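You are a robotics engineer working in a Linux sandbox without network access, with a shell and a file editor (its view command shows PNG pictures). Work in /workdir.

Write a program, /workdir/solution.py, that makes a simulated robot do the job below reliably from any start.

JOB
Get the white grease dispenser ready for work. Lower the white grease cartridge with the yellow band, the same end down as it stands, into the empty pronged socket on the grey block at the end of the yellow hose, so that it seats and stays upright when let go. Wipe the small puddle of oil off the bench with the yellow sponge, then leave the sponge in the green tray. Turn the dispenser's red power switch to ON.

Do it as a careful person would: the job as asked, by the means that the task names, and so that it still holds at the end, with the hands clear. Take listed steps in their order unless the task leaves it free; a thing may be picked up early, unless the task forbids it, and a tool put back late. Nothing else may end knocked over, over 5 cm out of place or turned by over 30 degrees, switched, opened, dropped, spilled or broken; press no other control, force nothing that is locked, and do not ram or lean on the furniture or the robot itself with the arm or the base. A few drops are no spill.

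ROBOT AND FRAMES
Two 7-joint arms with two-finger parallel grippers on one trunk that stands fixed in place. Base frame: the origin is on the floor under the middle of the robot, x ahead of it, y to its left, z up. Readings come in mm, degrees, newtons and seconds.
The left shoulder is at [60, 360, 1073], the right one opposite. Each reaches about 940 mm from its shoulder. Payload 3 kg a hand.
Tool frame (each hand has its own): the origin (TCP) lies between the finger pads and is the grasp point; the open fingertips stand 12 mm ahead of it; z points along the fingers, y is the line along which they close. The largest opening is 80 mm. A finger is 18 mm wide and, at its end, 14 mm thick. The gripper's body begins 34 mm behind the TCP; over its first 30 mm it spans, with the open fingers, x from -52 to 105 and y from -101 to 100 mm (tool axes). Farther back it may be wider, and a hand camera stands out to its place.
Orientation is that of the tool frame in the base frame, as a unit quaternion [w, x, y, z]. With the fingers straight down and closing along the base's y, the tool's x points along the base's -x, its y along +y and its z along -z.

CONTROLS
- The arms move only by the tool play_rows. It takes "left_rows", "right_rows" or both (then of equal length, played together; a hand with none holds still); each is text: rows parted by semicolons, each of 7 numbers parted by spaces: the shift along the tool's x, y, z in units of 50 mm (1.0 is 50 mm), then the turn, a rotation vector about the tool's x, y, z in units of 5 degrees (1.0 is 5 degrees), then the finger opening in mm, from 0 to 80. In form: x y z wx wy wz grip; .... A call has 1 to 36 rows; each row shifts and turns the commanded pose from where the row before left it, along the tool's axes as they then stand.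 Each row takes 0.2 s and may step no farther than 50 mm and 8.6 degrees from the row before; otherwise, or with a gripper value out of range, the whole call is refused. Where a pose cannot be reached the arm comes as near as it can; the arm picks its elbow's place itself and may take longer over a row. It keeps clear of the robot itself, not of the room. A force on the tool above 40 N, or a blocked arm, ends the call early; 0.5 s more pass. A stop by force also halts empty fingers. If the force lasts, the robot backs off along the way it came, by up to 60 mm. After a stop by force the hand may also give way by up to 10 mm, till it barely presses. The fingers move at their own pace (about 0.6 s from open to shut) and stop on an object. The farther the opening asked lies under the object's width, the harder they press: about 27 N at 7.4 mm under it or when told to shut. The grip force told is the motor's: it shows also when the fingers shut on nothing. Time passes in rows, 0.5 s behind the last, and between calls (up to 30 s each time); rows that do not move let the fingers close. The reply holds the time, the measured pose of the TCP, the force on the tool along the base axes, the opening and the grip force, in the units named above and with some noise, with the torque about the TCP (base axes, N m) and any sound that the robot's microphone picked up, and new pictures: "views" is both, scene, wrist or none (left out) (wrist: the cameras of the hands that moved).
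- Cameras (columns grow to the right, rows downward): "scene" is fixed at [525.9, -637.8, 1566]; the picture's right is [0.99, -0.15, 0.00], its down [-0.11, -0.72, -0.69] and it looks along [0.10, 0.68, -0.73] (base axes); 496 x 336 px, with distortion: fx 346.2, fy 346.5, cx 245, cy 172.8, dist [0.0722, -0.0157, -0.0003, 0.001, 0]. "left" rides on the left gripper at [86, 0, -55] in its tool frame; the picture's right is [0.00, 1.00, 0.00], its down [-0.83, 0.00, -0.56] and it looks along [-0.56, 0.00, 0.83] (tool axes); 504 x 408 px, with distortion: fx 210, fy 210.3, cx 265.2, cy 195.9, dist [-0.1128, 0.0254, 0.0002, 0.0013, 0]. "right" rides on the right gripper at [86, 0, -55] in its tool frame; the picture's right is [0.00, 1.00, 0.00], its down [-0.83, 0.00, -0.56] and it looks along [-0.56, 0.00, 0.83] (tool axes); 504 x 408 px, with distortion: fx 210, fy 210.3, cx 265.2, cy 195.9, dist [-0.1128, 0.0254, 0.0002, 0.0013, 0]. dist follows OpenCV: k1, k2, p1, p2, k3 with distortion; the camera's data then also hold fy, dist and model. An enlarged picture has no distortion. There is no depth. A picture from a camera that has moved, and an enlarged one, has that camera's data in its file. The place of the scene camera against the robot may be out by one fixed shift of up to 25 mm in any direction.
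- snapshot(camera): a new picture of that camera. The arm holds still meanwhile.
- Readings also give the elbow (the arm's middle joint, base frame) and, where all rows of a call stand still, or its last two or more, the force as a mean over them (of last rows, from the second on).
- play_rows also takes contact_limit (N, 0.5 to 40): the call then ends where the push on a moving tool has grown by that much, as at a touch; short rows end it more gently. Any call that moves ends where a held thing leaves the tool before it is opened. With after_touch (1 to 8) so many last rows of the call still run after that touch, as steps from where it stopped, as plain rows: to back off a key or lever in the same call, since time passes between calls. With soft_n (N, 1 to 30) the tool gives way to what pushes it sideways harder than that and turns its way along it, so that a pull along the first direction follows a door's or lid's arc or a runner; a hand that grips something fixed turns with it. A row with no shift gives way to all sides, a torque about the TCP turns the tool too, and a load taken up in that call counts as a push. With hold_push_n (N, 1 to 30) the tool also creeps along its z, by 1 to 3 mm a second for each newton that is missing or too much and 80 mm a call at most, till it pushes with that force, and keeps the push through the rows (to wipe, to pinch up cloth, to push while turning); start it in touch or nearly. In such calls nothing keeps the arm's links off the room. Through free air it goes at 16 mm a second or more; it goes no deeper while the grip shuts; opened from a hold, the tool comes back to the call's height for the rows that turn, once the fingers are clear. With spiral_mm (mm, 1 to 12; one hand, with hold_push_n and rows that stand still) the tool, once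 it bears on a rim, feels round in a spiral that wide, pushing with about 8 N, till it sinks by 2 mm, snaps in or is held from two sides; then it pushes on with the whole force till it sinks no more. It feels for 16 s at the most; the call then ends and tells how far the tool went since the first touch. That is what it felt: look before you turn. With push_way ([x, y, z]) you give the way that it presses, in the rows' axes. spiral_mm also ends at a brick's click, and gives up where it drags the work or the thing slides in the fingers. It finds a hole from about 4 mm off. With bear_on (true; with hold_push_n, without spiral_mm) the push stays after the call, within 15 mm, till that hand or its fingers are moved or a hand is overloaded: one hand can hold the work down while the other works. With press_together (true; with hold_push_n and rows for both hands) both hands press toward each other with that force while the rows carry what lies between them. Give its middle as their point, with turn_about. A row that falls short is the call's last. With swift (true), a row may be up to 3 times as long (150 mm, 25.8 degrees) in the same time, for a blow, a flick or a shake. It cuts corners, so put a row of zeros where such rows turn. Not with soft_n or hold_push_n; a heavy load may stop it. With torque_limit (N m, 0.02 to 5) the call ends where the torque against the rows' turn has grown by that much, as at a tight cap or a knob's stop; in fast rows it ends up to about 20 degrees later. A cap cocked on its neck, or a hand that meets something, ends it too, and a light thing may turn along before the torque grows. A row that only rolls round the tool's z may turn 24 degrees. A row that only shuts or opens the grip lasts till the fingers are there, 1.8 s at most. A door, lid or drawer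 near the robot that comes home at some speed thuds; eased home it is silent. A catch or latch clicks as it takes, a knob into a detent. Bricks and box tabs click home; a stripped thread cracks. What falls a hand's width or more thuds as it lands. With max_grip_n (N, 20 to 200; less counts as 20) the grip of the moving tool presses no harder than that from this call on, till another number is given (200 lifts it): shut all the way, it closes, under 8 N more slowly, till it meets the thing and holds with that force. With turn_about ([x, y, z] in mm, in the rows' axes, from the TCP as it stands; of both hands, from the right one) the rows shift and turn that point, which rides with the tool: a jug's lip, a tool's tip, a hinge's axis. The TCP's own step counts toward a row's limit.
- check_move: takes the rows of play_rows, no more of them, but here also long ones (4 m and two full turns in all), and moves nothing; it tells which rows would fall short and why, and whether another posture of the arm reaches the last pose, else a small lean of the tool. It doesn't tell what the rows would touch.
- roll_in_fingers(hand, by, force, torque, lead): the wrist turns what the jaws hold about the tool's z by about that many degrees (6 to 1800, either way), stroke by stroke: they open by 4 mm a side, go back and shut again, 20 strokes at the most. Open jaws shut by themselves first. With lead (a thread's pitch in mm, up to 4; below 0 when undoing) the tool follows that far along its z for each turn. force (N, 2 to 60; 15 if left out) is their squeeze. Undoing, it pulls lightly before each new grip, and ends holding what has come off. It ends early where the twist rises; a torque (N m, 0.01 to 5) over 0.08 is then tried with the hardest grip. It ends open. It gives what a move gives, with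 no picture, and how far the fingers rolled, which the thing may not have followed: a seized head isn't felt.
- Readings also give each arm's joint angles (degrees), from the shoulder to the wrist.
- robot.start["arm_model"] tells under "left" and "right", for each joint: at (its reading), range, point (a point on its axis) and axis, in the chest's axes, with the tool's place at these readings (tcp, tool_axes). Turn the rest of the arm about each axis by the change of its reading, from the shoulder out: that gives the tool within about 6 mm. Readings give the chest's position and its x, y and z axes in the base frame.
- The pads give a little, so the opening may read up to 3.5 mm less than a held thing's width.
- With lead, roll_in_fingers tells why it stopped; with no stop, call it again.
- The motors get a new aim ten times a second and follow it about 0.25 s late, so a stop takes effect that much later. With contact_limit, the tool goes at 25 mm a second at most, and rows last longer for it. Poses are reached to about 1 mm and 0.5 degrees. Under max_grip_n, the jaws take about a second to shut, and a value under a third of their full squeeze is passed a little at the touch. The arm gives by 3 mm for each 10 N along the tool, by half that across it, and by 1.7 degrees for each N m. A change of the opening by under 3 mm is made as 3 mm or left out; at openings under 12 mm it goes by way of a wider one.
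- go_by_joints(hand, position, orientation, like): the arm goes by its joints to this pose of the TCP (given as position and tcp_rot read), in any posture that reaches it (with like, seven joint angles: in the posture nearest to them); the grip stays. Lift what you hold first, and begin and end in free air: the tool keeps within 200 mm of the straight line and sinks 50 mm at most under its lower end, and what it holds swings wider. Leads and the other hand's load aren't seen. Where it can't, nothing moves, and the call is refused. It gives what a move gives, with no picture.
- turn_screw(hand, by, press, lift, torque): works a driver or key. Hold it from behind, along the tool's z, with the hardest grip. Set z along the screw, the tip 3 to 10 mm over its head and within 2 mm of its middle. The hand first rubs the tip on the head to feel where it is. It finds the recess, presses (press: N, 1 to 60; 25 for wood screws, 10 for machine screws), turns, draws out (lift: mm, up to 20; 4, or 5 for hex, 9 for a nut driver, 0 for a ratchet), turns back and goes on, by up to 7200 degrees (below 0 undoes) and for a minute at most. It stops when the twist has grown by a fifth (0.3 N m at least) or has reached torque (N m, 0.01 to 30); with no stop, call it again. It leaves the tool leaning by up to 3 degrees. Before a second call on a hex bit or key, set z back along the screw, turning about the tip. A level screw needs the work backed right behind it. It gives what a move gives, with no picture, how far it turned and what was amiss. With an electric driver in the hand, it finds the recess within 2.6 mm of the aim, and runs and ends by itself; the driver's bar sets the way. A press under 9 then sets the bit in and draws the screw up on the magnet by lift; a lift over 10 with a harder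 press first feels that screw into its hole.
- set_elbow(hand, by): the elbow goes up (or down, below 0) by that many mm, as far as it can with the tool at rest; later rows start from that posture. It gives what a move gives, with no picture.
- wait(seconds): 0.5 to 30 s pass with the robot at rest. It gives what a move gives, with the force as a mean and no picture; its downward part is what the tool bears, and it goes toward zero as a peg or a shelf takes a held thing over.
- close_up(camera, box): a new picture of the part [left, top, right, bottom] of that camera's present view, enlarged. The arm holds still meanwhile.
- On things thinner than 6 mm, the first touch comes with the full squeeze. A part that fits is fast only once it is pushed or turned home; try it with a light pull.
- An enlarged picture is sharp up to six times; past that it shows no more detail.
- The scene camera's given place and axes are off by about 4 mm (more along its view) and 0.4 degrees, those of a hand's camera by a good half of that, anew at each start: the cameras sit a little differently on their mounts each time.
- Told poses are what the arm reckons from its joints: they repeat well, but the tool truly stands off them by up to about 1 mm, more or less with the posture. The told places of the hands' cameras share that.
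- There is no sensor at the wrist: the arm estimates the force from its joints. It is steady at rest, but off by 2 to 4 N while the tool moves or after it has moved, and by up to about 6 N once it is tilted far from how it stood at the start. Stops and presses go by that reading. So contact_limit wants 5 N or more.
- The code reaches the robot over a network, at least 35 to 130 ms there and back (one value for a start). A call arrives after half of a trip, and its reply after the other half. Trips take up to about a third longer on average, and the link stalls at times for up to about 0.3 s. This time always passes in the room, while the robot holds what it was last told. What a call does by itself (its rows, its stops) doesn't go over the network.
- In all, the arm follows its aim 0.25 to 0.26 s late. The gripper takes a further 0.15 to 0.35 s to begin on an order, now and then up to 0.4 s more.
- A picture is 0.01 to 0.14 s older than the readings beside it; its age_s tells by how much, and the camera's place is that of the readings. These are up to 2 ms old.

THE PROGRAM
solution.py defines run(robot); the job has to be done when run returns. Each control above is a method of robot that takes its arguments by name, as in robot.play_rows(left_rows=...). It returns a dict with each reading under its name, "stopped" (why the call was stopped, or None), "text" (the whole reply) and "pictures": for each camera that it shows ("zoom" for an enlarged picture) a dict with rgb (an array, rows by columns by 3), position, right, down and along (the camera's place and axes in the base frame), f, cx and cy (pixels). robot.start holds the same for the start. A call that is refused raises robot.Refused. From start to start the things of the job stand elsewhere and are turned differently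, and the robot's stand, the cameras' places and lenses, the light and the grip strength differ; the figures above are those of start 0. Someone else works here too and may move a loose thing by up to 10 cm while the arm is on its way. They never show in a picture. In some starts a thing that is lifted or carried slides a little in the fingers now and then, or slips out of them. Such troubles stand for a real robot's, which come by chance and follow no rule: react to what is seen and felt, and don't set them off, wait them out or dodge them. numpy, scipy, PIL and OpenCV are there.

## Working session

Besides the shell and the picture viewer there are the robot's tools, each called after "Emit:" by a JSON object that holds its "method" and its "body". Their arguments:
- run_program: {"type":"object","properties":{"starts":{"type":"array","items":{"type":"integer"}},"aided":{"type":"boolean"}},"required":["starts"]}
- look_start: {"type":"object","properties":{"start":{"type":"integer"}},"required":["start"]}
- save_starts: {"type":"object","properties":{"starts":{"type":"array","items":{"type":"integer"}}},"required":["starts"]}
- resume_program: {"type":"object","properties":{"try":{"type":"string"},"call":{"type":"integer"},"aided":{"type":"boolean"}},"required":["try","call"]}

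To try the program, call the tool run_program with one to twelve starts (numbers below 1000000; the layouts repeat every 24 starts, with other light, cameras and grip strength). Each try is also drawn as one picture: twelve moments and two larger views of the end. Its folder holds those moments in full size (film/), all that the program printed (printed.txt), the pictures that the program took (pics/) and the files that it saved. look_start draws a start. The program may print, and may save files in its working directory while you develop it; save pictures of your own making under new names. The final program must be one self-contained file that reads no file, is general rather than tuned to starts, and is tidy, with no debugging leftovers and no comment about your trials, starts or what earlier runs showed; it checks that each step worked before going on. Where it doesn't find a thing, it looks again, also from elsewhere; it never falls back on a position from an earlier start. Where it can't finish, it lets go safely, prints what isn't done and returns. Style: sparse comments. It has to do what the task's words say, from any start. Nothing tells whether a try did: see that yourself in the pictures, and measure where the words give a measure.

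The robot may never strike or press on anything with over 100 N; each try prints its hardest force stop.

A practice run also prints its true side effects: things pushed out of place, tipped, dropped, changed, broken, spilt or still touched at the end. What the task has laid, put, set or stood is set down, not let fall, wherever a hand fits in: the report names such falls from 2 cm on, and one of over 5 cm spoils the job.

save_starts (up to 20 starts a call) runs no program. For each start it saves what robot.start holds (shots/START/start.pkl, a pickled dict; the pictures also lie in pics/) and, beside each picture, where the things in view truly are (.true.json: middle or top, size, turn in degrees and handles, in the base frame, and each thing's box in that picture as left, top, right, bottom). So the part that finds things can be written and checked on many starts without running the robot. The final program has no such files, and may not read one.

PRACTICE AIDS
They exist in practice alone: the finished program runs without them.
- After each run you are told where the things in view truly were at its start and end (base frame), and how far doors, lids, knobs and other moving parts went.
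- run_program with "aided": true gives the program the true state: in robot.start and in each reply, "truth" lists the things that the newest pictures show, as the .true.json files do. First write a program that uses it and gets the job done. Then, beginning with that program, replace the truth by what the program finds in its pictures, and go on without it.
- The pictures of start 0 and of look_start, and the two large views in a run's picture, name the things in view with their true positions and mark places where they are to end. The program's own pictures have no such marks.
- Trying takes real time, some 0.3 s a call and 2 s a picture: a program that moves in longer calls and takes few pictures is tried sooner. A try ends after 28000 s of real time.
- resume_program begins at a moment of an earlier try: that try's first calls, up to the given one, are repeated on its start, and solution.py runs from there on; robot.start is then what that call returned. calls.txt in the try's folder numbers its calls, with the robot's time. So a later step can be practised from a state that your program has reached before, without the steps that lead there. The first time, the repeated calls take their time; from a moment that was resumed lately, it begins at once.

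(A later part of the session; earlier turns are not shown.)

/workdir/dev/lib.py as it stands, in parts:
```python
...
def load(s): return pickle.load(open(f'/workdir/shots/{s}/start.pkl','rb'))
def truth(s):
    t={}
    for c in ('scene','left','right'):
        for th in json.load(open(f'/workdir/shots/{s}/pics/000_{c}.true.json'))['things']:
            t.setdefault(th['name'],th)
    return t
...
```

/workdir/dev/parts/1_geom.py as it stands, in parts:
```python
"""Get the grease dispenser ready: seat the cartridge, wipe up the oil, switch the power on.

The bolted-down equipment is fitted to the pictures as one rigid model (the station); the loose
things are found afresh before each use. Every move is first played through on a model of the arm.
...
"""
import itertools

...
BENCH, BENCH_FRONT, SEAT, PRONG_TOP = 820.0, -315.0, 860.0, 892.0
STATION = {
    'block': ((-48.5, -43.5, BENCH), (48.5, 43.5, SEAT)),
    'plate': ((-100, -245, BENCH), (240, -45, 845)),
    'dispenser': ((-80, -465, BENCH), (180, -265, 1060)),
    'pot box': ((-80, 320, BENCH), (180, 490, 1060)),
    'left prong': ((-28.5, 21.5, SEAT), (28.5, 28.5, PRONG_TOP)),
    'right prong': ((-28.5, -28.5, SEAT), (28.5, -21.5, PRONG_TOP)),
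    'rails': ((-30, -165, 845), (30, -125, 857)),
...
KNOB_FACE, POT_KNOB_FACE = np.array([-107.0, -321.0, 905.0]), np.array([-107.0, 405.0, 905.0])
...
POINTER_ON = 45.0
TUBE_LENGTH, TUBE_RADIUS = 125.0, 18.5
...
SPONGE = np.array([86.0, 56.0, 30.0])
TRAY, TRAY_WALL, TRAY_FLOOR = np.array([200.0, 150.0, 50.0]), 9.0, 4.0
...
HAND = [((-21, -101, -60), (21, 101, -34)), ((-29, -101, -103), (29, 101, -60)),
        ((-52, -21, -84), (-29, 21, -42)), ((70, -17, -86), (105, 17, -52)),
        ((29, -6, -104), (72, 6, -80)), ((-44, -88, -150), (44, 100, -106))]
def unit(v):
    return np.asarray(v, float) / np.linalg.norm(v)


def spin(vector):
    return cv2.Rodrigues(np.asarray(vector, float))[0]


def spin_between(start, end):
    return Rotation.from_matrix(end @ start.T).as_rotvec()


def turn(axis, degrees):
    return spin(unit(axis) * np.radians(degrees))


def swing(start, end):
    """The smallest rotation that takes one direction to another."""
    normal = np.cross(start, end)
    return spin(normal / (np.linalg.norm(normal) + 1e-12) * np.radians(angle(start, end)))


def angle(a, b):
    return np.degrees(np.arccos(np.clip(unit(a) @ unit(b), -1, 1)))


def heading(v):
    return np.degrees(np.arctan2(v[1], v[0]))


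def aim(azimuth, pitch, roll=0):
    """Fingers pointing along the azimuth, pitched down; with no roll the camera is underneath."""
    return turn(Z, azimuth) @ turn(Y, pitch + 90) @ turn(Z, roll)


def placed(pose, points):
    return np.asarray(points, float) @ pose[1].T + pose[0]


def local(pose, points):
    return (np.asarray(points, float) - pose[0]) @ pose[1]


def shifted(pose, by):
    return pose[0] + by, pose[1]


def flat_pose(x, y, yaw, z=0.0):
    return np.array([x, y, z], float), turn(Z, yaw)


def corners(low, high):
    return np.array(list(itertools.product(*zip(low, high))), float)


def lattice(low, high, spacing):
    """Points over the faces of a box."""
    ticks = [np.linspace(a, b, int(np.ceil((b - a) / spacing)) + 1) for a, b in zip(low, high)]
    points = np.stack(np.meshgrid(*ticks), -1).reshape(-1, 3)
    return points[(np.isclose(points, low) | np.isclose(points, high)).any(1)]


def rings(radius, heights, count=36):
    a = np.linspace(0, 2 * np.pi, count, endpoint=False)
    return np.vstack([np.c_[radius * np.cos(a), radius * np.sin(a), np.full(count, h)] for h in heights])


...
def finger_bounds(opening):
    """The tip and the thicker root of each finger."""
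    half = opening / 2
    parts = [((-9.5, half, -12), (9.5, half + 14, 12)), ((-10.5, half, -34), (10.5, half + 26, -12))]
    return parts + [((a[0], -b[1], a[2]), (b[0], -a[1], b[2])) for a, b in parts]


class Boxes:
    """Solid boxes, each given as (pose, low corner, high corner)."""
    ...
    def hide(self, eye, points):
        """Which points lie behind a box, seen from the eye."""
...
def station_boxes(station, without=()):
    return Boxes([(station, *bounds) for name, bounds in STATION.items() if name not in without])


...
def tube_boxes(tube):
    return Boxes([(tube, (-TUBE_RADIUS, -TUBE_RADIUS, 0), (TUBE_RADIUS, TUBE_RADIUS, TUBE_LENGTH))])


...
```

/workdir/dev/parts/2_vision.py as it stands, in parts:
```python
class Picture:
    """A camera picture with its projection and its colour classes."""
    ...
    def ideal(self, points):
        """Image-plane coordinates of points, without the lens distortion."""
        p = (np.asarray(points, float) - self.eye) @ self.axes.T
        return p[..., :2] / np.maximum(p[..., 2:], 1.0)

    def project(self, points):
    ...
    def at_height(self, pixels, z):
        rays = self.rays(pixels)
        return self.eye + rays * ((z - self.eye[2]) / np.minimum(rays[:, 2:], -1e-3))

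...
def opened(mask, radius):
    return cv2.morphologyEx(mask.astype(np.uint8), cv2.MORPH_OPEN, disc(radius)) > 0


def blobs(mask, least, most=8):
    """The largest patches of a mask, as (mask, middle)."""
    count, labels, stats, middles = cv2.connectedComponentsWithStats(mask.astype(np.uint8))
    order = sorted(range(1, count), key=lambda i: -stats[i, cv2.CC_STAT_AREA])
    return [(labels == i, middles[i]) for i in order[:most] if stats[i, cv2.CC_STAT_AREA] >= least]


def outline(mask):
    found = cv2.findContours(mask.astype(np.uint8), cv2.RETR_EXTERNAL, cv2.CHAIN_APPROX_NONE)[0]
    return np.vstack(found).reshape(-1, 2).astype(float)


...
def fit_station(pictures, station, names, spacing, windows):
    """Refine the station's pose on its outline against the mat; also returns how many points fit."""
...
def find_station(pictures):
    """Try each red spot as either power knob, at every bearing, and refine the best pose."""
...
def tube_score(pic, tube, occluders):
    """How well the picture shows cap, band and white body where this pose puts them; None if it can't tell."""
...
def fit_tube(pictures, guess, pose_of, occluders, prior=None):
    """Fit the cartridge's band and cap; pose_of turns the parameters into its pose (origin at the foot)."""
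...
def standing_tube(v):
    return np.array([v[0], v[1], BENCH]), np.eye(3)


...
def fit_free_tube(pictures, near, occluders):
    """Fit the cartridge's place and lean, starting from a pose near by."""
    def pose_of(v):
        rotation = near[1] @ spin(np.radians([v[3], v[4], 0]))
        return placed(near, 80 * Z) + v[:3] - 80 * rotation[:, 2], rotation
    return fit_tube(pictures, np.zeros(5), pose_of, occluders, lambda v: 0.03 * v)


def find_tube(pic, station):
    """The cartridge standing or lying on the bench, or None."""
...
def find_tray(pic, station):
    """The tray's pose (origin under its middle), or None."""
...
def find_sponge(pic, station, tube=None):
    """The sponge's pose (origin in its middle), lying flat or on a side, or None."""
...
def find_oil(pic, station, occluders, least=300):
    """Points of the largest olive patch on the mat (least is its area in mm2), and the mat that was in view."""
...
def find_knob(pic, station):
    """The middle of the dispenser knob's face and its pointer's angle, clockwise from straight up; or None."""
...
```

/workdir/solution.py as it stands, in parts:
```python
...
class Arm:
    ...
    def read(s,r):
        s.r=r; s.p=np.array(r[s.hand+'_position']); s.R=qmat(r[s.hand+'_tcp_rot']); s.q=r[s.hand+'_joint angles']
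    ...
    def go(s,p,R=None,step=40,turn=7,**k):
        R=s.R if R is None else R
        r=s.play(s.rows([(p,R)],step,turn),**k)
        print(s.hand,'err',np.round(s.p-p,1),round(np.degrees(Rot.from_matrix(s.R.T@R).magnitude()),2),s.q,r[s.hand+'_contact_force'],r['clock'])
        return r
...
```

```bash
cd /workdir/dev/parts; cat > 3_arm.py <<'E'
class Setback(Exception):
    """Something didn't go as planned; the step looks again and starts over."""


class Blocked(Setback):
    """The arm's model can't make this move."""


Posture = collections.namedtuple('Posture', 'joints pose opening load')
HAND_POINTS = np.vstack([lattice(low, high, 13) for low, high in HAND])
CAMERA_PLACE, CAMERA_ALONG, CAMERA_UP = np.array([86.0, 0, -55]), np.array([-0.56, 0, 0.83]), np.array([0.83, 0, 0.56])
NOTHING = np.zeros((0, 3))


@functools.lru_cache(None)
def hand_points(opening):
    return np.vstack([HAND_POINTS] + [lattice(low, high, 10) for low, high in finger_bounds(opening)])


def hand_gap(poses, room, opening, load=NOTHING):
    """The least clearance of the hand and its load at the poses; negative if the hand meets the bench."""
    hand = np.vstack([placed(pose, hand_points(round(opening))) for pose in poses])
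    if hand[:, 2].min() < BENCH + 4:
        return -1.0
    return room.gap(np.vstack([hand] + [placed(pose, load) for pose in poses]))


def steps_between(start, end, length, degrees):
    """Evenly spaced poses from after start up to end."""
    shift, twist = end[0] - start[0], spin_between(start[1], end[1])
    count = int(np.ceil(max(np.linalg.norm(shift) / length, np.degrees(np.linalg.norm(twist)) / degrees, 1e-9)))
    return [(start[0] + shift * i / count, spin(twist * i / count) @ start[1]) for i in range(1, count + 1)]


def backed(pose, distance):
    return shifted(pose, -distance * pose[1][:, 2])


class Arm:
    """One arm: a model to rehearse moves on, and the calls that make them."""

    def __init__(self, robot, side):
        self.robot, self.side = robot, side
        model = robot.start['arm_model'][side]
        chest = (np.array(robot.start['chest position'], float), np.array(robot.start['chest axes'], float).T)
        self.zero, self.limits = np.radians(model['at']), np.radians(model['range'])
        self.pivots = placed(chest, model['point'])
        self.hinges = np.array([unit(chest[1] @ axis) for axis in model['axis']])
        self.tool = (placed(chest, model['tcp']), Rotation.from_matrix(chest[1] @ np.array(model['tool_axes']).T).as_matrix())
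        self.shoulder = self.pivots[0]
        self.opening, self.load, self.holding = 80.0, NOTHING, None
        self.note(robot.start)

    def note(self, reply):
        w, x, y, z = reply[f'{self.side}_tcp_rot']
        self.pose = (np.array(reply[f'{self.side}_position'], float), Rotation.from_quat([x, y, z, w]).as_matrix())
        self.joints = np.radians(reply[f'{self.side}_joint angles'])
        self.width = reply[f'{self.side}_gripper_width']
        return reply

    @property
    def posture(self):
        return Posture(self.joints, self.pose, self.opening, self.load)

    def forward(self, joints):
        rotation, shift, pivots, hinges = np.eye(3), np.zeros(3), [], []
        for pivot, hinge, by in zip(self.pivots, self.hinges, joints - self.zero):
            pivots.append(rotation @ pivot + shift)
            hinges.append(rotation @ hinge)
            rotation = rotation @ spin(hinge * by)
            shift = pivots[-1] - rotation @ pivot
        return (rotation @ self.tool[0] + shift, rotation @ self.tool[1]), np.array(pivots), np.array(hinges)

    def solve(self, joints, pose):
        """The nearest joint angles for a pose close by, as the robot picks them, and balls around its links."""
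        start = joints
        for _ in range(6):
            (position, rotation), pivots, hinges = self.forward(joints)
            miss = np.r_[(pose[0] - position) / 300, cv2.Rodrigues(pose[1] @ rotation.T)[0].ravel()]
            if np.abs(miss).max() < 0.002:
                room = np.minimum(joints - self.limits[:, 0], self.limits[:, 1] - joints)
                tight = (room < np.radians(4)) & (np.abs(joints - self.limits.mean(1)) > np.abs(start - self.limits.mean(1)))
                if tight.any() or np.abs(joints - start).max() > 0.4:
                    break
                elbow, wrist = pivots[3], pivots[5]
                balls = [*np.linspace(elbow, wrist, 8), *np.linspace(placed(pose, -160 * Z), placed(pose, -250 * Z), 4)]
                balls += [wrist + side * 65 * hinges[5] + back * (elbow - wrist) for side in (-1, 1) for back in (0, 0.25)]
                return joints, np.array(balls)
            jacobian = np.vstack([np.cross(hinges, position - pivots).T / 300, hinges.T])
            joints = joints + jacobian.T @ np.linalg.solve(jacobian @ jacobian.T + 1e-4 * np.eye(6), miss)
        raise Blocked('out of reach')

    def reach_left(self, pose):
        """How much farther the wrist could stretch at this pose."""
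        x, y, z = local(pose, self.shoulder)
        return 719 - np.hypot(np.hypot(x, y) - 88, z + 207)

    def glide(self, posture, path, room, need=3.0):
        """Rehearse straight moves through the path's poses; returns the posture at the end."""
        poses = [p for a, b in zip([posture.pose] + path, path) for p in steps_between(a, b, 15, 4)]
        if hand_gap(poses, room, posture.opening, posture.load) < need:
            raise Blocked('no room for the hand')
        joints, links = posture.joints, []
        for pose in poses:
            joints, balls = self.solve(joints, pose)
            links.append(balls)
        links = np.vstack(links)
        if room.gap(links, 55) < 3 or links[:, 2].min() < BENCH + 60:
            raise Blocked('no room for the arm')
        return posture._replace(joints=joints, pose=path[-1])

    def route(self, posture, goal, room):
        """A free way to the goal: straight, or by way of raised and drawn-back poses. Returns (path, posture)."""
        start = posture.pose
        ends = [hand_gap([pose], room, posture.opening, posture.load) for pose in (start, goal)]
        if ends[1] < 3 or self.reach_left(goal) < 0:
            raise Blocked('goal not free')
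        need = min(20.0, 0.8 * min(ends))

        def aside(pose, up, back):
            return shifted(pose, up * Z + back * unit((self.shoulder - pose[0]) * [1, 1, 0]))

        detours = [(50, 0), (20, 90), (100, 60), (90, 180), (200, 120)]
        paths = [[goal]] + [[aside(start, *d), aside(goal, *d), goal] for d in detours]
        for detour in detours[2:]:
            first, last = aside(start, *detour), aside(goal, *detour)
            between = (first[0] + last[0]) / 2
            facing = aim(heading(between - self.shoulder), 75)
            if len(posture.load):
                facing = turn(Z, heading(facing[:, 1]) - heading(start[1][:, 1])) @ start[1]
            paths.append([first, (between, facing), last, goal])
        for path in paths:
            try:
                return path, self.glide(posture, path, room, need)
            except Blocked:
                pass
        raise Blocked('no free way')

    def play(self, path, length=35.0, degrees=6.5, **options):
        """Move straight through the path's poses; returns the last reply."""
        rows, at = [], self.pose
        for goal in path:
            for pose in steps_between(at, goal, length, degrees):
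                twist = np.degrees(Rotation.from_matrix(at[1].T @ pose[1]).as_rotvec())
                rows.append([*(local(at, pose[0]) / 50), *(twist / 5), self.opening])
                at = pose
            rows.append([0, 0, 0, 0, 0, 0, self.opening])
        rows = [' '.join(f'{value:.4f}' for value in row) for row in rows[:-1]]
        for first in range(0, len(rows), 36):
            reply = self.note(self.robot.play_rows(**{f'{self.side}_rows': ';'.join(rows[first:first + 36])}, **options))
            log(self.side, 'play', len(rows), options, 'at', self.pose[0], 'err', self.pose[0] - path[-1][0], 'w', self.width, 'F', reply[f'{self.side}_contact_force'], 't', reply['clock'], (reply['stopped'] or '')[:130], [l for l in reply['text'].split('\n') if 'heard' in l] or '')
            self.check_hold()
            if reply['stopped']:
                break
        return reply

    def check_hold(self):
        if self.holding and self.width < 6:
            what, self.holding, self.load = self.holding, None, NOTHING
            raise Setback(f'the {what} slipped out of the fingers')

    def off_by(self, goal):
        return max(np.linalg.norm(goal[0] - self.pose[0]), 100 * np.linalg.norm(spin_between(self.pose[1], goal[1])))

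    def move(self, path, length=35.0, degrees=6.5, within=2.5, **options):
        """Move through free air and make sure of arriving."""
        reply = self.play(path, length, degrees, **options)
        if not reply['stopped'] and within < self.off_by(path[-1]) < 20:
            reply = self.play(path[-1:], 5, 2, **options)
        if self.off_by(path[-1]) > within + 2:
            raise Setback(f'the {self.side} hand fell short: {reply["stopped"]}')

    def travel(self, goal, room):
        self.move(self.route(self.posture, goal, room)[0], *((22, 5) if self.holding else (35, 6.5)))

    def lower(self, goal, slack=4.0, force=6.0):
        """Go down until the load touches, at most slack under the goal; returns the height over the goal."""
        for _ in range(3):
            before = self.pose[0][2]
            reply = self.play([shifted(goal, -slack * Z)], 4, contact_limit=force)
            if not reply['stopped'] or self.pose[0][2] - goal[0][2] < 2 or before - self.pose[0][2] < 1.5:
                break
        return self.pose[0][2] - goal[0][2]

    def set_fingers(self, opening):
        if opening > 0:
            self.holding, self.load = None, NOTHING
        self.opening = opening
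        self.note(self.robot.play_rows(**{f'{self.side}_rows': f'0 0 0 0 0 0 {opening:.1f}'}))
        log(self.side, 'fingers', opening, self.width)

    def grasp(self, what, widths, load):
        self.set_fingers(0)
        if not widths[0] < self.width < widths[1]:
            raise Setback(f'the fingers closed to {self.width:.0f} mm, which is not the {what}')
        self.holding, self.load = what, load

    def picture(self, around=None):
        """A picture from the hand's camera; enlarged to the given points, if any."""
        reply = self.note(self.robot.snapshot(camera=self.side))
        pic = Picture(reply['pictures'][self.side], self.pose, self.width)
        keep(reply['pictures'][self.side], self.pose, self.width)
        if around is None:
            return pic
        pixels, size = pic.project(around), np.array([pic.width, pic.height])
        half = size / 2 * np.clip((np.ptp(pixels, axis=0) / size).max(), 0.2, 1.0)
        middle = np.clip((pixels.min(0) + pixels.max(0)) / 2, half, size - half)
        box = [int(v) for v in (*(middle - half), *(middle + half))]
        zoom = self.robot.close_up(camera=self.side, box=box)['pictures']['zoom']
        keep(zoom, self.pose, self.width)
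        return Picture(zoom, self.pose, self.width)


E
cat > 4_job.py <<'E'
TUBE_LOAD = rings(TUBE_RADIUS, np.linspace(0, TUBE_LENGTH, 9), 12)
SPONGE_GRIP = 22.0
KNOB_GRIP, KNOB_OPENING = 8.0, 48.0


def best_first(scored, most):
    return [item for score, item in sorted(scored, key=lambda pair: -pair[0])[:most] if score > -np.inf]


def merit(arm, poses, room, opening, load=NOTHING):
    """How comfortable the poses are for the arm: room for the hand and reach to spare."""
    reach = min(arm.reach_left(pose) for pose in poses)
    if reach < 3:
        return -np.inf
    gap = hand_gap(poses, room, opening, load)
    return -np.inf if gap < 4 else -100 / min(gap, 25) - 60 / min(reach, 40)


def is_upright(tube, within=5.0):
    return angle(tube[1][:, 2], Z) < within


class Job:
    def __init__(self, robot):
        self.robot = robot
        self.arms = [Arm(robot, side) for side in ('left', 'right')]
        self.station = self.tube = self.sponge = self.tray = self.oil = None
        self.working = None

    def room(self, without=()):
        """Everything to keep clear of."""
        room = station_boxes(self.station)
        for name, pose, boxes in (('cartridge', self.tube, tube_boxes), ('sponge', self.sponge, sponge_boxes),
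                                  ('tray', self.tray, tray_boxes)):
            if pose is not None and name not in without and all(arm.holding != name for arm in self.arms):
                room += boxes(pose)
        return room

    def at(self, x, y, z=BENCH):
        return placed(self.station, (x, y, z))

    def nearest_first(self, point):
        return sorted(self.arms, key=lambda arm: np.linalg.norm(arm.shoulder - point))

    def scene(self):
        return Picture(self.robot.snapshot(camera='scene')['pictures']['scene'])

    def park(self, arm):
        outward = np.sign(arm.shoulder[1])
        for ahead, aside in ((340, 50), (380, -20), (300, 160)):
            goal = (arm.shoulder + [ahead, outward * aside, 90], aim(0, 90))
            try:
                if arm.off_by(goal) > 10:
                    arm.travel(goal, self.room())
                return
            except Blocked:
                pass
        raise Setback(f'the {arm.side} arm finds no way back')

    def use(self, arm):
        """Clear the other arm out of this one's way."""
        if self.working is not arm:
            self.park(self.arms[1 - self.arms.index(arm)])
            self.working = arm

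    def look_at(self, target, distance, arms=None, pitches=(90, 75, 60, 45), bearing=None, high=0.15, around=None):
        """Bring a hand's camera to bear on the target, which appears above the picture's middle by high."""
        room, occluders = self.room(), station_boxes(self.station, ('left prong', 'right prong', 'knob'))
        for arm, farther in itertools.product(arms or self.nearest_first(target), (1.0, 1.3)):
            facing = heading(target - arm.shoulder) if bearing is None else bearing
            eye_to_target = farther * distance * unit(CAMERA_ALONG + high * CAMERA_UP)
            views = []
            for (rank, pitch), aside in itertools.product(enumerate(pitches), range(-75, 76, 15)):
                rotation = aim(facing + aside, pitch)
                pose = (target - rotation @ (CAMERA_PLACE + eye_to_target), rotation)
                if not occluders.hide(placed(pose, CAMERA_PLACE), target[None])[0] and arm.reach_left(pose) > 12:
                    free = hand_gap([pose], room, arm.opening, arm.load) > 22
                    views.append((-2 * rank - abs(aside) / 15 if free else -np.inf, pose))
            for pose in best_first(views, 6):
                try:
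                    arm.route(arm.posture, pose, room)
                except Blocked:
                    continue
                self.use(arm)
                arm.travel(pose, room)
                return arm.picture(around)
        raise Blocked('no place to look from')

    def search(self, what, finder, last, arms=None, **view):
        """Find a thing where it was last seen, or else from elsewhere; the answer comes from a look straight at it."""
        def hints():
            if last is not None:
                yield last
            yield finder(self.scene())
            for x, y in ((-120, 170), (-210, -280), (-200, 420), (60, 170), (-120, -100), (-220, -500)):
                try:
                    yield finder(self.look_at(self.at(x, y, BENCH + 20), 380, arms))
                except Blocked:
                    pass

        for found in hints():
            for _ in range(3):
                if found is None:
                    break
                expected = found[0] + (45 * found[1][:, 2] if what == 'cartridge' else 0)
                try:
                    before, found = found, finder(self.look_at(expected + 15 * Z, 300, arms, **view))
                except Blocked:
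                    break
                if found is not None and np.linalg.norm(found[0] - before[0]) < 45:
                    log('found', what, found[0], local(self.station, found[0]), heading(found[1][:, 0]), found[1][:, 2])
                    return found
        raise Setback(f'the {what} is nowhere to be seen')

    def survey(self):
        """Find the station, and roughly the loose things."""
        start = self.robot.start['pictures']
        pictures = [Picture(start[arm.side], arm.pose, arm.width) for arm in self.arms] + [Picture(start['scene'])]
        self.station = find_station(pictures)
        for swivel in (35, -70, 35):
            if self.station is None:
                for arm in self.arms:
                    arm.move([(arm.pose[0] + 15 * Z, turn(Z, swivel) @ arm.pose[1])])
                pictures = [arm.picture() for arm in self.arms] + [self.scene()]
                self.station = find_station(pictures)
        if self.station is None:
            raise Setback('the dispenser is nowhere to be seen')

        def first(finder, middle):
            found = [(pic, finder(pic)) for pic in pictures]
            found = [(pic.on_hand - np.linalg.norm(pic.ideal(middle(pose))) / 2, pose) for pic, pose in found if pose is not None]
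            return next(iter(best_first(found, 1)), None)

        self.tube = first(lambda pic: find_tube(pic, self.station), lambda pose: pose[0])
        self.sponge = first(lambda pic: find_sponge(pic, self.station, self.tube), lambda pose: pose[0])
        self.tray = first(lambda pic: find_tray(pic, self.station), lambda pose: pose[0])
        log('station', self.station[0], heading(self.station[1][:, 0]))
        self.measure_socket()

    def measure_socket(self):
        """Refine the station's pose on a close view of the socket's block."""
        around = placed(self.station, corners((-105, -75, BENCH), (70, 70, SEAT)))
        for aside in (-12, -40, 15):
            bearing = heading(self.station[1][:, 0]) + aside
            pic = self.look_at(self.at(0, 0, SEAT), 200, pitches=(75, 62, 50), bearing=bearing, around=around)
            station, fitting = fit_station([pic], self.station, ('block', 'plate'), 2.5, (24, 12, 6, 4))
            log('socket', station[0], heading(station[1][:, 0]), fitting)
            if fitting > 50 and np.linalg.norm(station[0] - self.station[0]) < 15:
                kept = spin(spin_between(self.station[1], station[1]) / 4) @ self.station[1]
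                self.station = (station[0], kept)
                return
        raise Setback('the socket is not where the dispenser should have it')

    # The cartridge

    def locate_tube(self):
        self.tube = self.search('cartridge', self.spot_tube, self.tube, pitches=(75, 60, 90, 45))

    def spot_tube(self, pic):
        seated = self.seated_tube(pic)
        return seated if seated is not None else find_tube(pic, self.station)

    def seated_tube(self, pic):
        socket = (self.at(0, 0, SEAT), np.eye(3))
        if (tube_score(pic, socket, station_boxes(self.station)) or 0) < 0.35:
            return None
        tube, score = fit_free_tube([pic], socket, station_boxes(self.station))
        log('in socket', local(self.station, tube[0]), tube[1][:, 2], score)
        return tube if score > 0.6 else None

    def is_seated(self, tube):
        x, y, z = local(self.station, tube[0])
        return abs(x) < 12 and abs(y) < 8 and abs(z - SEAT) < 7 and is_upright(tube, 6)

    def tube_holds(self, arm, tube, room, hold, ahead):
        """The best poses for one way of holding the cartridge (pitch, roll, depth under its top)."""
        pitch, roll, depth = hold
        scored = []
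        for azimuth in range(0, 360, 10):
            pose = (placed(tube, (TUBE_LENGTH - depth) * Z), tube[1] @ aim(azimuth, pitch, roll))
            if arm.reach_left(pose) > 3:
                natural = angle(pose[1][:, 2], unit(pose[0] - arm.shoulder) - Z) / 60
                scored.append((merit(arm, [pose, backed(pose, ahead)], room, 60) - natural, pose))
        return [pair for pair in sorted(scored, key=lambda pair: -pair[0])[:7:2] if pair[0] > -np.inf]

    def plan_tube(self, tube, target, holds):
        """An arm, a grasp and a pose to let go at, which together take the cartridge to the target."""
        room, options = self.room(without=['cartridge']), []
        for arm, hold in itertools.product(self.arms, holds):
            grasps = self.tube_holds(arm, tube, room, hold, 45)
            drops = self.tube_holds(arm, target, room, hold, 45) if grasps else []
            options += [(a + b - abs(hold[0] - 45) / 30 - hold[1] / 90, (arm, grasp, drop))
                        for (a, grasp), (b, drop) in itertools.product(grasps, drops)]
        failed = set()
        for arm, grasp, drop in best_first(options, 120):
            culprit = id(grasp)
            if id(grasp) in failed:
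                continue
            try:
                posture = arm.route(arm.posture._replace(opening=80), backed(grasp, 80), room + tube_boxes(tube))[1]
                posture = arm.glide(posture._replace(opening=60), [grasp], room)
                posture = arm.glide(posture._replace(opening=37), [self.lifted(grasp, tube)], room)
                culprit = None
                posture = posture._replace(load=local(grasp, placed(tube, TUBE_LOAD)))
                posture = arm.route(posture, self.lifted(drop, target), room)[1]
                arm.glide(posture._replace(opening=60, load=NOTHING), [drop, backed(drop, 70)], room)
                return arm, grasp, drop
            except Blocked:
                failed.add(culprit)
        return None

    @staticmethod
    def lifted(pose, tube):
        """The pose raised until the cartridge clears the prongs."""
        return shifted(pose, max(PRONG_TOP + 25 - placed(tube, TUBE_LOAD)[:, 2].min(), 20) * Z)

    def pick_tube(self, arm, grasp):
        """Close in on the cartridge, looking again on the way, and lift it."""
        self.use(arm)
        if arm.opening < 80:
            arm.set_fingers(80)
        arm.travel(backed(grasp, 80), self.room())
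        planned, occluders = self.tube, station_boxes(self.station)
        arm.opening = 60
        for distance in (40, 0):
            pic = arm.picture()
            if is_upright(planned, 0.1) and planned[0][2] == BENCH:
                tube, score = fit_tube([pic], planned[0][:2], standing_tube, occluders)
            else:
                tube, score = fit_free_tube([pic], planned, occluders)
            shift = placed(tube, 100 * Z) - placed(planned, 100 * Z)
            log('closing in', tube[0], shift, score)
            if score < 0.6 or np.linalg.norm(shift) > 8:
                self.tube = find_tube(pic, self.station) or planned
                raise Setback('the cartridge has moved')
            goal = backed(shifted(grasp, shift), distance)
            arm.glide(arm.posture, [goal], self.room(without=['cartridge']), 1.0)
            arm.move([goal], 12, within=1.2)
        self.tube = tube
        arm.grasp('cartridge', (31, 42), local(arm.pose, placed(tube, TUBE_LOAD)))
        in_hand = (local(arm.pose, tube[0]), arm.pose[1].T @ tube[1])
        arm.move([self.lifted(arm.pose, tube)], 12)
        return in_hand

    def held_tube(self, arm, in_hand):
        """See how the cartridge sits in the fingers now; returns its pose in the tool's frame."""
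        pic = arm.picture()
        arm.check_hold()
        expected = (placed(arm.pose, in_hand[0]), arm.pose[1] @ in_hand[1])
        tube, score = fit_free_tube([pic], expected, None)
        log('in hand', local(arm.pose, tube[0]) - in_hand[0], 'grip', local(arm.pose, placed(tube, 105 * Z)), tube[1][:, 2], score)
        if score < 0.55:
            return in_hand
        arm.load = local(arm.pose, placed(tube, TUBE_LOAD))
        return local(arm.pose, tube[0]), arm.pose[1].T @ tube[1]

    @staticmethod
    def pose_for(drop, in_hand, target):
        """The pose near drop that puts the held cartridge on the target."""
        axis, rotation = drop[1] @ in_hand[1][:, 2], drop[1]
        if angle(axis, target[1][:, 2]) > 2.5:
            rotation = swing(axis, target[1][:, 2]) @ rotation
        return target[0] - rotation @ (in_hand[0] + 10 * in_hand[1][:, 2]) + 10 * target[1][:, 2], rotation

    def put_tube(self, arm, drop, in_hand, target):
        """Carry the cartridge over the target, lower it until it bears, and let go."""
        room = self.room()
        in_hand = self.held_tube(arm, in_hand)
        arm.travel(self.lifted(self.pose_for(drop, in_hand, target), target), room)
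        for _ in range(4):
            in_hand = self.held_tube(arm, in_hand)
            goal = self.pose_for(drop, in_hand, target)
            arm.glide(arm.posture._replace(load=NOTHING), [shifted(goal, 45 * Z), goal], room, 1.0)
            arm.move([shifted(goal, 45 * Z)], 8, 3, within=0.9)
            if arm.lower(goal, 6) < 6:
                break
            arm.move([self.lifted(arm.pose, target)], 10)
        else:
            raise Setback('the cartridge does not go down')
        self.tube = target
        arm.set_fingers(60)
        arm.move([backed(arm.pose, 70)], 10)

    def free_spots(self, radius, without):
        """Places on the open mat with at least this much room around them."""
        room = self.room(without)
        spots = [self.at(x, y) for x in range(-270, 1, 30) for y in range(-240, 331, 30) if x - radius > BENCH_FRONT - 5]
        return [spot for spot in spots if room.gap(spot[None] + 15 * Z, far=radius) >= radius]

    def plan_cartridge(self):
        """Straight to the socket if one grasp serves both ends; else first to a handier place on the bench."""
        tube, socket = self.tube, (self.at(0, 0, SEAT), np.eye(3))
        watched = [(pitch, 0, 19) for pitch in (20, 30, 40, 50, 60, 75, 90)]
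        if is_upright(tube):
            plan = self.plan_tube(tube, socket, watched)
            if plan:
                return plan, socket
        holds = [(pitch, roll, 19 if pitch > 20 else 30) for pitch in (0, 15, 30, 45, 60, 90) for roll in (0, 180)]
        spots = sorted(self.free_spots(70, ['cartridge']), key=lambda spot: np.linalg.norm(spot - self.at(-130, 130)))
        spots = [spot for spot in spots if not is_upright(tube) or np.linalg.norm(spot - tube[0]) > 40]
        for spot in spots[:12:4]:
            plan = self.plan_tube(tube, (spot, np.eye(3)), holds)
            if plan:
                return plan, (spot, np.eye(3))
        raise Setback('no grasp reaches the cartridge')

    def seat_cartridge(self):
        for _ in range(3):
            self.locate_tube()
            if self.is_seated(self.tube):
                return
            (arm, grasp, drop), target = self.plan_cartridge()
            log('plan', arm.side, 'grasp az', heading(grasp[1][:, 2]), 'pitch', 90 - angle(grasp[1][:, 2], -Z), 'drop az', heading(drop[1][:, 2]), target[0])
            self.put_tube(arm, drop, self.pick_tube(arm, grasp), target)
            seated = self.seated_tube(arm.picture())
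            if seated is not None and self.is_seated(seated):
                return
        raise Setback('the cartridge is not seated')

    # The oil and the sponge

    def locate_sponge(self, arms=None):
        self.sponge = self.search('sponge', lambda pic: find_sponge(pic, self.station, self.tube), self.sponge, arms)

    def locate_tray(self, arms=None):
        self.tray = self.search('tray', lambda pic: find_tray(pic, self.station), self.tray, arms, high=0.25 if arms else 0.15)

    def locate_oil(self):
        occluders = self.room()
        for x, y in ((-200, 20), (-200, -250), (-150, 300), (0, 170)):
            target = self.at(x, y)
            for _ in range(2):
                oil = find_oil(self.look_at(target, 300), self.station, occluders)[0]
                if oil is None:
                    break
                if np.linalg.norm(oil.mean(0) - target) < 70:
                    log('oil', local(self.station, oil).min(0), local(self.station, oil).max(0))
                    return oil
                target = oil.mean(0)
        raise Setback('the oil is nowhere to be seen')

    def sponge_grasps(self, sponge):
        """Poses that take the sponge from above, across its narrower side."""
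        size = np.abs(sponge[1][2]) @ SPONGE
        lengthwise = next(axis for axis in sponge[1].T if abs(axis[2]) < 0.7)
        position = sponge[0] + (size / 2 - 30 + SPONGE_GRIP) * Z
        return [(position, aim(heading(lengthwise) + half, 90)) for half in (0, 180)]

    @staticmethod
    def sponge_load():
        return lattice(SPONGE * [-0.5, -0.5, 0] + (SPONGE_GRIP - 30) * Z, SPONGE * [0.5, 0.5, 0] + SPONGE_GRIP * Z, 15)

    def pick_sponge(self, arms):
        """Take the sponge with the first of the arms that can; returns that arm."""
        room = self.room(without=['sponge'])
        for arm in arms:
            scored = [(merit(arm, [grasp, backed(grasp, 60)], room, 76) - angle(grasp[1][:, 1], arm.pose[1][:, 1]) / 90, grasp)
                      for grasp in self.sponge_grasps(self.sponge)]
            for grasp in best_first(scored, 2):
                try:
                    posture = arm.route(arm.posture._replace(opening=80), backed(grasp, 90), self.room())[1]
                    arm.glide(posture._replace(opening=76), [grasp], room)
                except Blocked:
                    continue
                self.take_sponge(arm, grasp)
                return arm
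        raise Blocked('no grasp reaches the sponge')

    def take_sponge(self, arm, grasp):
        self.use(arm)
        if arm.opening < 80:
            arm.set_fingers(80)
        arm.travel(backed(grasp, 90), self.room())
        arm.opening = 76
        for distance in (45, 0):
            sponge = find_sponge(arm.picture(), self.station, self.tube)
            if sponge is None:
                raise Setback('the sponge has moved')
            self.sponge = sponge
            goal = min(self.sponge_grasps(sponge), key=lambda pose: angle(pose[1][:, 0], grasp[1][:, 0]))
            log('closing in', sponge[0], goal[0] - grasp[0], angle(goal[1][:, 0], grasp[1][:, 0]))
            if np.linalg.norm(goal[0] - grasp[0]) > 10 or angle(goal[1][:, 0], grasp[1][:, 0]) > 12:
                raise Setback('the sponge has moved')
            arm.glide(arm.posture, [backed(goal, distance)], self.room(without=['sponge']), 1.0)
            arm.move([backed(goal, distance)], 12)
        arm.grasp('sponge', (8, 50), self.sponge_load())
        arm.move([backed(arm.pose, 65)], 15)

    def wipe_strokes(self, oil, rotation, across):
        """Tool positions that land the sponge beside the oil and draw it to and fro over all of it."""
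        way, lane = (rotation[:, 1], rotation[:, 0]) if abs(across) == 2 else (rotation[:, 0], rotation[:, 1])
        way = way * np.sign(across)
        deep, wide = SPONGE[1::-1] / 2 if abs(across) == 2 else SPONGE[:2] / 2
        along, beside = oil @ way, oil @ lane
        near, far = along.min() - deep - 5, max(along.max() - deep + 22, along.min() + 20)
        spread = max(np.ptp(beside) / 2 - wide + 12, 5)
        lanes = (beside.min() + beside.max()) / 2 + spread * np.array([0, 0, -1, -1, 1, 1, 0, 0])
        ends = [near, far, far, near, near, far, far, near]
        return [(way * end + lane * offset + (BENCH + SPONGE_GRIP) * Z, rotation) for end, offset in zip(ends, lanes)]

    def plan_wipe(self, arm, oil):
        room, scored = self.room(), []
        for azimuth, across in itertools.product(range(0, 360, 15), (-2, 2, -1, 1)):
            strokes = self.wipe_strokes(oil, aim(azimuth, 90), across)
            footprint = local(self.station, np.vstack([placed(pose, arm.load) for pose in strokes]))
            if footprint[:, 0].min() > BENCH_FRONT + 3:
                twist = angle(strokes[0][1][:, 1], arm.pose[1][:, 1]) / 90
                scored.append((merit(arm, strokes[:7], room, 24, arm.load) - twist - (abs(across) == 1), strokes))
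        for strokes in best_first(scored, 25):
            try:
                arm.glide(arm.route(arm.posture, backed(strokes[0], 55), room)[1], strokes, room)
                return strokes
            except Blocked:
                pass
        raise Blocked('no room to wipe')

    def wipe(self, arm, oil):
        strokes = self.plan_wipe(arm, oil)
        arm.travel(backed(strokes[0], 55), self.room())
        arm.move([backed(strokes[0], 14)], 15)
        height = arm.lower(strokes[0], 6, 5)
        if height > 9:
            raise Setback('the sponge does not lie flat on the bench')
        for pair in (strokes[1:4], strokes[4:]):
            level = arm.pose[0][2] - strokes[0][0][2]
            if arm.play([shifted(pose, level * Z) for pose in pair], 12, hold_push_n=6)['stopped']:
                raise Setback('the wiping was stopped')
        arm.play([backed(arm.pose, 60)], 15)

    def oil_left(self, arm, oil):
        """Look at the wiped place, past the sponge; returns what is left there, if anything."""
        middle = oil.mean(0)
        for aside in (0, 45, -45):
            bearing = heading(middle - arm.shoulder) + aside
            pic = self.look_at(middle, 230, [arm], (90, 75), bearing, 0.4)
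            left, seen = find_oil(pic, self.station, self.room(), 24)
            in_view = np.mean([np.linalg.norm(seen - point, axis=1).min() < 3 for point in oil[::10]]) if len(seen) else 0
            log('oil left', None if left is None else (4 * len(left), local(self.station, left.mean(0))), in_view)
            if left is not None and np.linalg.norm(left.mean(0) - middle) < 110:
                return left
            if in_view > 0.9:
                return None
        raise Setback('the wiped place cannot be seen')

    def wipe_oil(self):
        if self.oil is None:
            self.oil = self.locate_oil()
        self.locate_tray()
        self.locate_sponge()
        reach = self.oil.mean(0)
        arm = self.pick_sponge(sorted(self.arms, key=lambda a: max(np.linalg.norm(a.shoulder - p) for p in (reach, self.sponge[0]))))
        oil = self.oil
        for _ in range(4):
            self.wipe(arm, oil)
            oil = self.oil_left(arm, self.oil)
            if oil is None:
                return
        raise Setback('some oil stays on the bench')

    def put_sponge(self, arm, scored, clear=60):
        """Set the sponge down at the best of the poses that the arm can manage; False if there is none."""
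        room = self.room()
        for pose in best_first(scored, 20):
            try:
                posture = arm.route(arm.posture, backed(pose, clear), room)[1]
                arm.glide(posture._replace(opening=68), [pose], room, 2.0)
            except Blocked:
                continue
            arm.travel(backed(pose, clear), room)
            arm.move([backed(pose, 16)], 12, contact_limit=8)
            if arm.lower(pose, 4, 5) > 9:
                raise Setback('the sponge does not go down')
            self.sponge = (arm.pose[0] + (15 - SPONGE_GRIP) * Z, turn(Z, heading(pose[1][:, 0])))
            arm.set_fingers(68)
            arm.move([backed(pose, 80)], 15)
            return True
        return False

    def tray_poses(self, arm):
        room, scored = self.room(), []
        for x, y, azimuth in itertools.product((-30, 0, 30), (-15, 0, 15), range(0, 360, 15)):
            pose = (placed(self.tray, (x, y, TRAY_FLOOR + SPONGE_GRIP)), self.tray[1] @ aim(azimuth, 90))
            if arm.reach_left(pose) > 8 and room.gap(placed(pose, arm.load)) > 12:
                twist = angle(pose[1][:, 1], arm.pose[1][:, 1]) / 90
                others = merit(arm, [pose], station_boxes(self.station), 68)
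                scored.append((others + merit(arm, [pose], room, 68) - twist - np.hypot(x, y) / 20, pose))
        return scored

    def handover_poses(self, giver, taker):
        room, scored = self.room(), []
        for spot, azimuth in itertools.product(self.free_spots(45, ()), range(0, 360, 30)):
            pose = (spot + SPONGE_GRIP * Z, aim(azimuth, 90))
            if min(giver.reach_left(pose), taker.reach_left(pose)) > 15:
                if local(self.station, placed(pose, giver.load))[:, 0].min() > BENCH_FRONT + 12:
                    twist = angle(pose[1][:, 1], giver.pose[1][:, 1]) / 90
                    scored.append((merit(giver, [pose], room, 80, giver.load) + merit(taker, [pose], room, 80) - twist, pose))
        return scored

    def sponge_in_tray(self, pic):
        """Whether the picture shows the sponge within the tray's walls."""
        tray = find_tray(pic, self.station)
        self.tray = self.tray if tray is None else tray
        for blob, _ in blobs(opened(pic.yellow, 2), 80, 4):
            points = local(self.tray, pic.at_height(outline(blob), BENCH + TRAY_FLOOR + 22))[:, :2]
            area = cv2.contourArea(cv2.convexHull(points.astype(np.float32)))
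            log('yellow in tray', area, np.abs(points).max(0))
            if area > 2000 and (np.abs(points) < TRAY[:2] / 2 + 3).all():
                return True
        return False

    def stow_sponge(self):
        arm = next((arm for arm in self.arms if arm.holding), None)
        for _ in range(3):
            if arm is None:
                self.locate_tray()
                if self.sponge_in_tray(self.working.picture()):
                    return
                self.locate_sponge()
                arm = self.pick_sponge(self.nearest_first(self.tray[0]))
            other = self.arms[1 - self.arms.index(arm)]
            if best_first(self.tray_poses(arm), 1):
                self.locate_tray([arm])
                if self.put_sponge(arm, self.tray_poses(arm)):
                    if self.sponge_in_tray(self.look_at(self.tray[0] + 20 * Z, 300, [arm])):
                        return
                    raise Setback('the sponge is not in the tray')
            if not self.put_sponge(arm, self.handover_poses(arm, other)):
                raise Blocked('no place to hand the sponge over')
            self.locate_sponge([other])
            arm = self.pick_sponge([other])
        raise Setback('the sponge does not get into the tray')

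    # The switch

    def read_knob(self):
        guess = placed(self.station, KNOB_FACE)
        around = placed(self.station, corners(KNOB_FACE - 30, KNOB_FACE + 30))
        arm = self.nearest_first(guess)[0]
        for aside, distance in ((0, 150), (15, 190), (-15, 190)):
            bearing = heading(self.station[1][:, 0]) + aside
            knob = find_knob(self.look_at(guess, distance, [arm], (55, 65, 75), bearing, 0.0, around), self.station)
            log('knob', knob)
            if knob is not None:
                return arm, *knob
        raise Setback('the power switch cannot be made out')

    def plan_stroke(self, arm, face, wanted):
        """The poses of one turn of the knob, as long as the room around it allows."""
        room = self.room(without=['sponge'])
        room = Boxes([box for box in room.boxes if tuple(box[1]) != STATION['knob'][0]])
        axis, bearing = self.station[1][:, 0], heading(self.station[1][:, 0])
        for stroke in (min(wanted, longest) for longest in (33, 24, 16, 10)):
            scored = []
            for pitch, middle in itertools.product((40, 44, 47, 50), (-16, -8, 0, 8, 16)):
                poses = [(face + KNOB_GRIP * axis, turn(axis, middle + part * stroke) @ aim(bearing, pitch)) for part in (-0.5, 0, 0.5)]
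                scored.append((merit(arm, poses, room, KNOB_OPENING) - abs(middle) / 16, poses))
            for poses in best_first(scored, 8):
                try:
                    posture = arm.route(arm.posture._replace(opening=KNOB_OPENING), backed(poses[0], 45), self.room())[1]
                    arm.glide(posture, poses + [backed(poses[-1], 45)], room)
                    log('stroke', stroke, hand_gap(poses, room, KNOB_OPENING), 90 - angle(poses[1][1][:, 2], -Z))
                    return poses
                except Blocked:
                    pass
        raise Blocked('no room to turn the switch')

    def switch_on(self):
        for _ in range(12):
            arm, face, pointer = self.read_knob()
            if pointer > POINTER_ON - 4:
                return
            if arm.opening != KNOB_OPENING:
                arm.set_fingers(KNOB_OPENING)
            poses = self.plan_stroke(arm, face, POINTER_ON - pointer + 5)
            arm.travel(backed(poses[0], 45), self.room())
            arm.move(poses[:1], 5, within=1.2, contact_limit=10)
            arm.set_fingers(0)
            if not 22 < arm.width < 36:
                raise Setback('the fingers missed the knob')
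            arm.play(poses[1:], 5, 2.5)
            arm.set_fingers(KNOB_OPENING)
            arm.play([backed(arm.pose, 45)], 10)
        raise Setback('the switch does not come to ON')

    # The whole job

    def let_go(self):
        """Set down whatever is held and draw the hands back from whatever they are near."""
        for arm in self.arms:
            if arm.holding or arm.opening == 0:
                arm.set_fingers(60)
            if self.station is not None and hand_gap([arm.pose], self.room(), arm.opening) < 15:
                arm.play([backed(arm.pose, 50)], 10)

    def attempt(self, step, tries):
        for _ in range(tries):
            try:
                step()
                return True
            except (Setback, self.robot.Refused) as setback:
                print(f'{step.__name__}: {setback}')
                self.let_go()
        return False

    def work(self):
        steps = [(self.survey, 2, 'finding the dispenser'), (self.seat_cartridge, 7, 'seating the cartridge'),
                 (self.wipe_oil, 6, 'wiping up the oil'), (self.stow_sponge, 6, 'leaving the sponge in the tray'),
                 (self.switch_on, 4, 'switching the power on')]
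        while steps and self.attempt(*steps[0][:2]):
            steps.pop(0)
        if self.station is not None:
            for arm in self.arms:
                self.attempt(lambda: self.park(arm), 2)
        print('Not done: ' + ', '.join(name for _, _, name in steps) if steps else 'Done.')


def run(robot):
    Job(robot).work()
E
cat > 9_debug.py <<'E'


import pickle
np.set_printoptions(precision=2, suppress=True, linewidth=200)
KEPT = []
def log(*a):
    print(*[round(float(x), 2) if isinstance(x, (float, np.floating)) else x for x in a])
def keep(data, pose, width):
    KEPT.append((data, pose, width)); print('  pic', len(KEPT) - 1)
_run = run
def run(robot):
    try:
        _run(robot)
    finally:
        pickle.dump(KEPT, open('kept.pkl', 'wb'))
E
sed -i 's/^import itertools/import collections\nimport functools\nimport itertools/' 1_geom.py
cat > ../mk.sh <<'E'
cd /workdir/dev/parts; cat 1_geom.py 2_vision.py 3_arm.py 4_job.py 9_debug.py > /workdir/solution.py; cp /workdir/solution.py /workdir/dev/sol.py; python3 -m pyflakes /workdir/solution.py 2>/dev/null; python3 -c "import ast;ast.parse(open('/workdir/solution.py').read())"
E
sh ../mk.sh
cd ..; cat > tp.py <<'E'
from lib import load,truth
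import sol,time,sys
from sol import *
class Fake:
    Refused=KeyError
    def __init__(s,d): s.start=d
def mkjob(s):
    t=truth(s); J=Job(Fake(load(s))); k=t['cartridge socket']
    J.station=flat_pose(*k['top'][:2],k['yaw']+90); J.tube=standing_tube(t['grease cartridge']['centre'])
    cs=np.array(t['sponge']['corners']); e=cs[1]-cs[0] if np.linalg.norm(cs[1]-cs[0])>70 else cs[2]-cs[1]
    J.sponge=flat_pose(*t['sponge']['centre'][:2],heading(e),835); J.tray=flat_pose(*t['parts tray']['centre'][:2],t['parts tray']['yaw'],820)
    return J
if __name__=='__main__':
  for s in range(24):
    J=mkjob(s); t0=time.time()
    try:
        (arm,g,d),tg=J.plan_cartridge(); room=J.room(['cartridge'])
        print(s,arm.side,'az %.0f pitch %.0f drop az %.0f'%(heading(g[1][:,2]),90-angle(g[1][:,2],-Z),heading(d[1][:,2])),'gap %.0f %.0f reach %.0f %.0f'%(hand_gap([g],room,60),hand_gap([d],room,60),arm.reach_left(g),arm.reach_left(d)),tg[0][2],'%.1fs'%(time.time()-t0))
    except Setback as e: print(s,e,time.time()-t0)
E
python3 tp.py
```

```text
0 left az -10 pitch 50 drop az -30 gap 40 27 reach 162 51 860.0 0.2s
1 left az 120 pitch 50 drop az 10 gap 18 35 reach 223 308 860.0 1.7s
2 left az 30 pitch 30 drop az -20 gap 23 33 reach 156 10 860.0 0.6s
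3 left az -10 pitch 40 drop az -30 gap 40 38 reach 233 34 860.0 0.3s
4 left az 40 pitch 50 drop az -30 gap 39 27 reach 110 51 860.0 0.2s
5 left az 30 pitch 50 drop az -30 gap 27 27 reach 50 37 860.0 0.1s
6 left az -10 pitch 40 drop az -30 gap 32 38 reach 208 33 860.0 0.2s
7 left az 0 pitch 50 drop az -30 gap 40 27 reach 262 51 860.0 0.2s
8 left az -10 pitch 50 drop az -30 gap 40 27 reach 85 37 860.0 0.1s
9 left az 10 pitch 40 drop az -30 gap 26 38 reach 116 51 860.0 0.1s
10 left az 10 pitch 50 drop az -30 gap 30 27 reach 203 51 860.0 0.2s
11 left az -10 pitch 50 drop az -30 gap 40 27 reach 230 37 860.0 0.2s
12 left az -20 pitch 50 drop az -30 gap 40 27 reach 218 37 860.0 0.2s
13 left az -10 pitch 50 drop az -30 gap 40 27 reach 175 66 860.0 0.3s
14 left az 120 pitch 60 drop az 0 gap 17 40 reach 309 311 860.0 2.6s
15 left az -10 pitch 50 drop az -30 gap 40 27 reach 236 37 860.0 0.2s
16 left az -10 pitch 30 drop az -20 gap 40 33 reach 73 24 860.0 0.1s
17 left az -10 pitch 50 drop az -30 gap 40 27 reach 256 37 860.0 0.2s
18 left az 0 pitch 50 drop az -30 gap 40 27 reach 219 51 860.0 0.2s
19 left az -10 pitch 40 drop az -30 gap 40 38 reach 265 33 860.0 0.2s
20 left az 10 pitch 50 drop az -30 gap 25 27 reach 200 52 860.0 0.2s
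21 left az 50 pitch 30 drop az -20 gap 8 33 reach 25 72 860.0 0.4s
22 left az -10 pitch 50 drop az -30 gap 40 27 reach 314 37 860.0 0.2s
23 left az -20 pitch 40 drop az -30 gap 29 38 reach 191 33 860.0 0.2s
```

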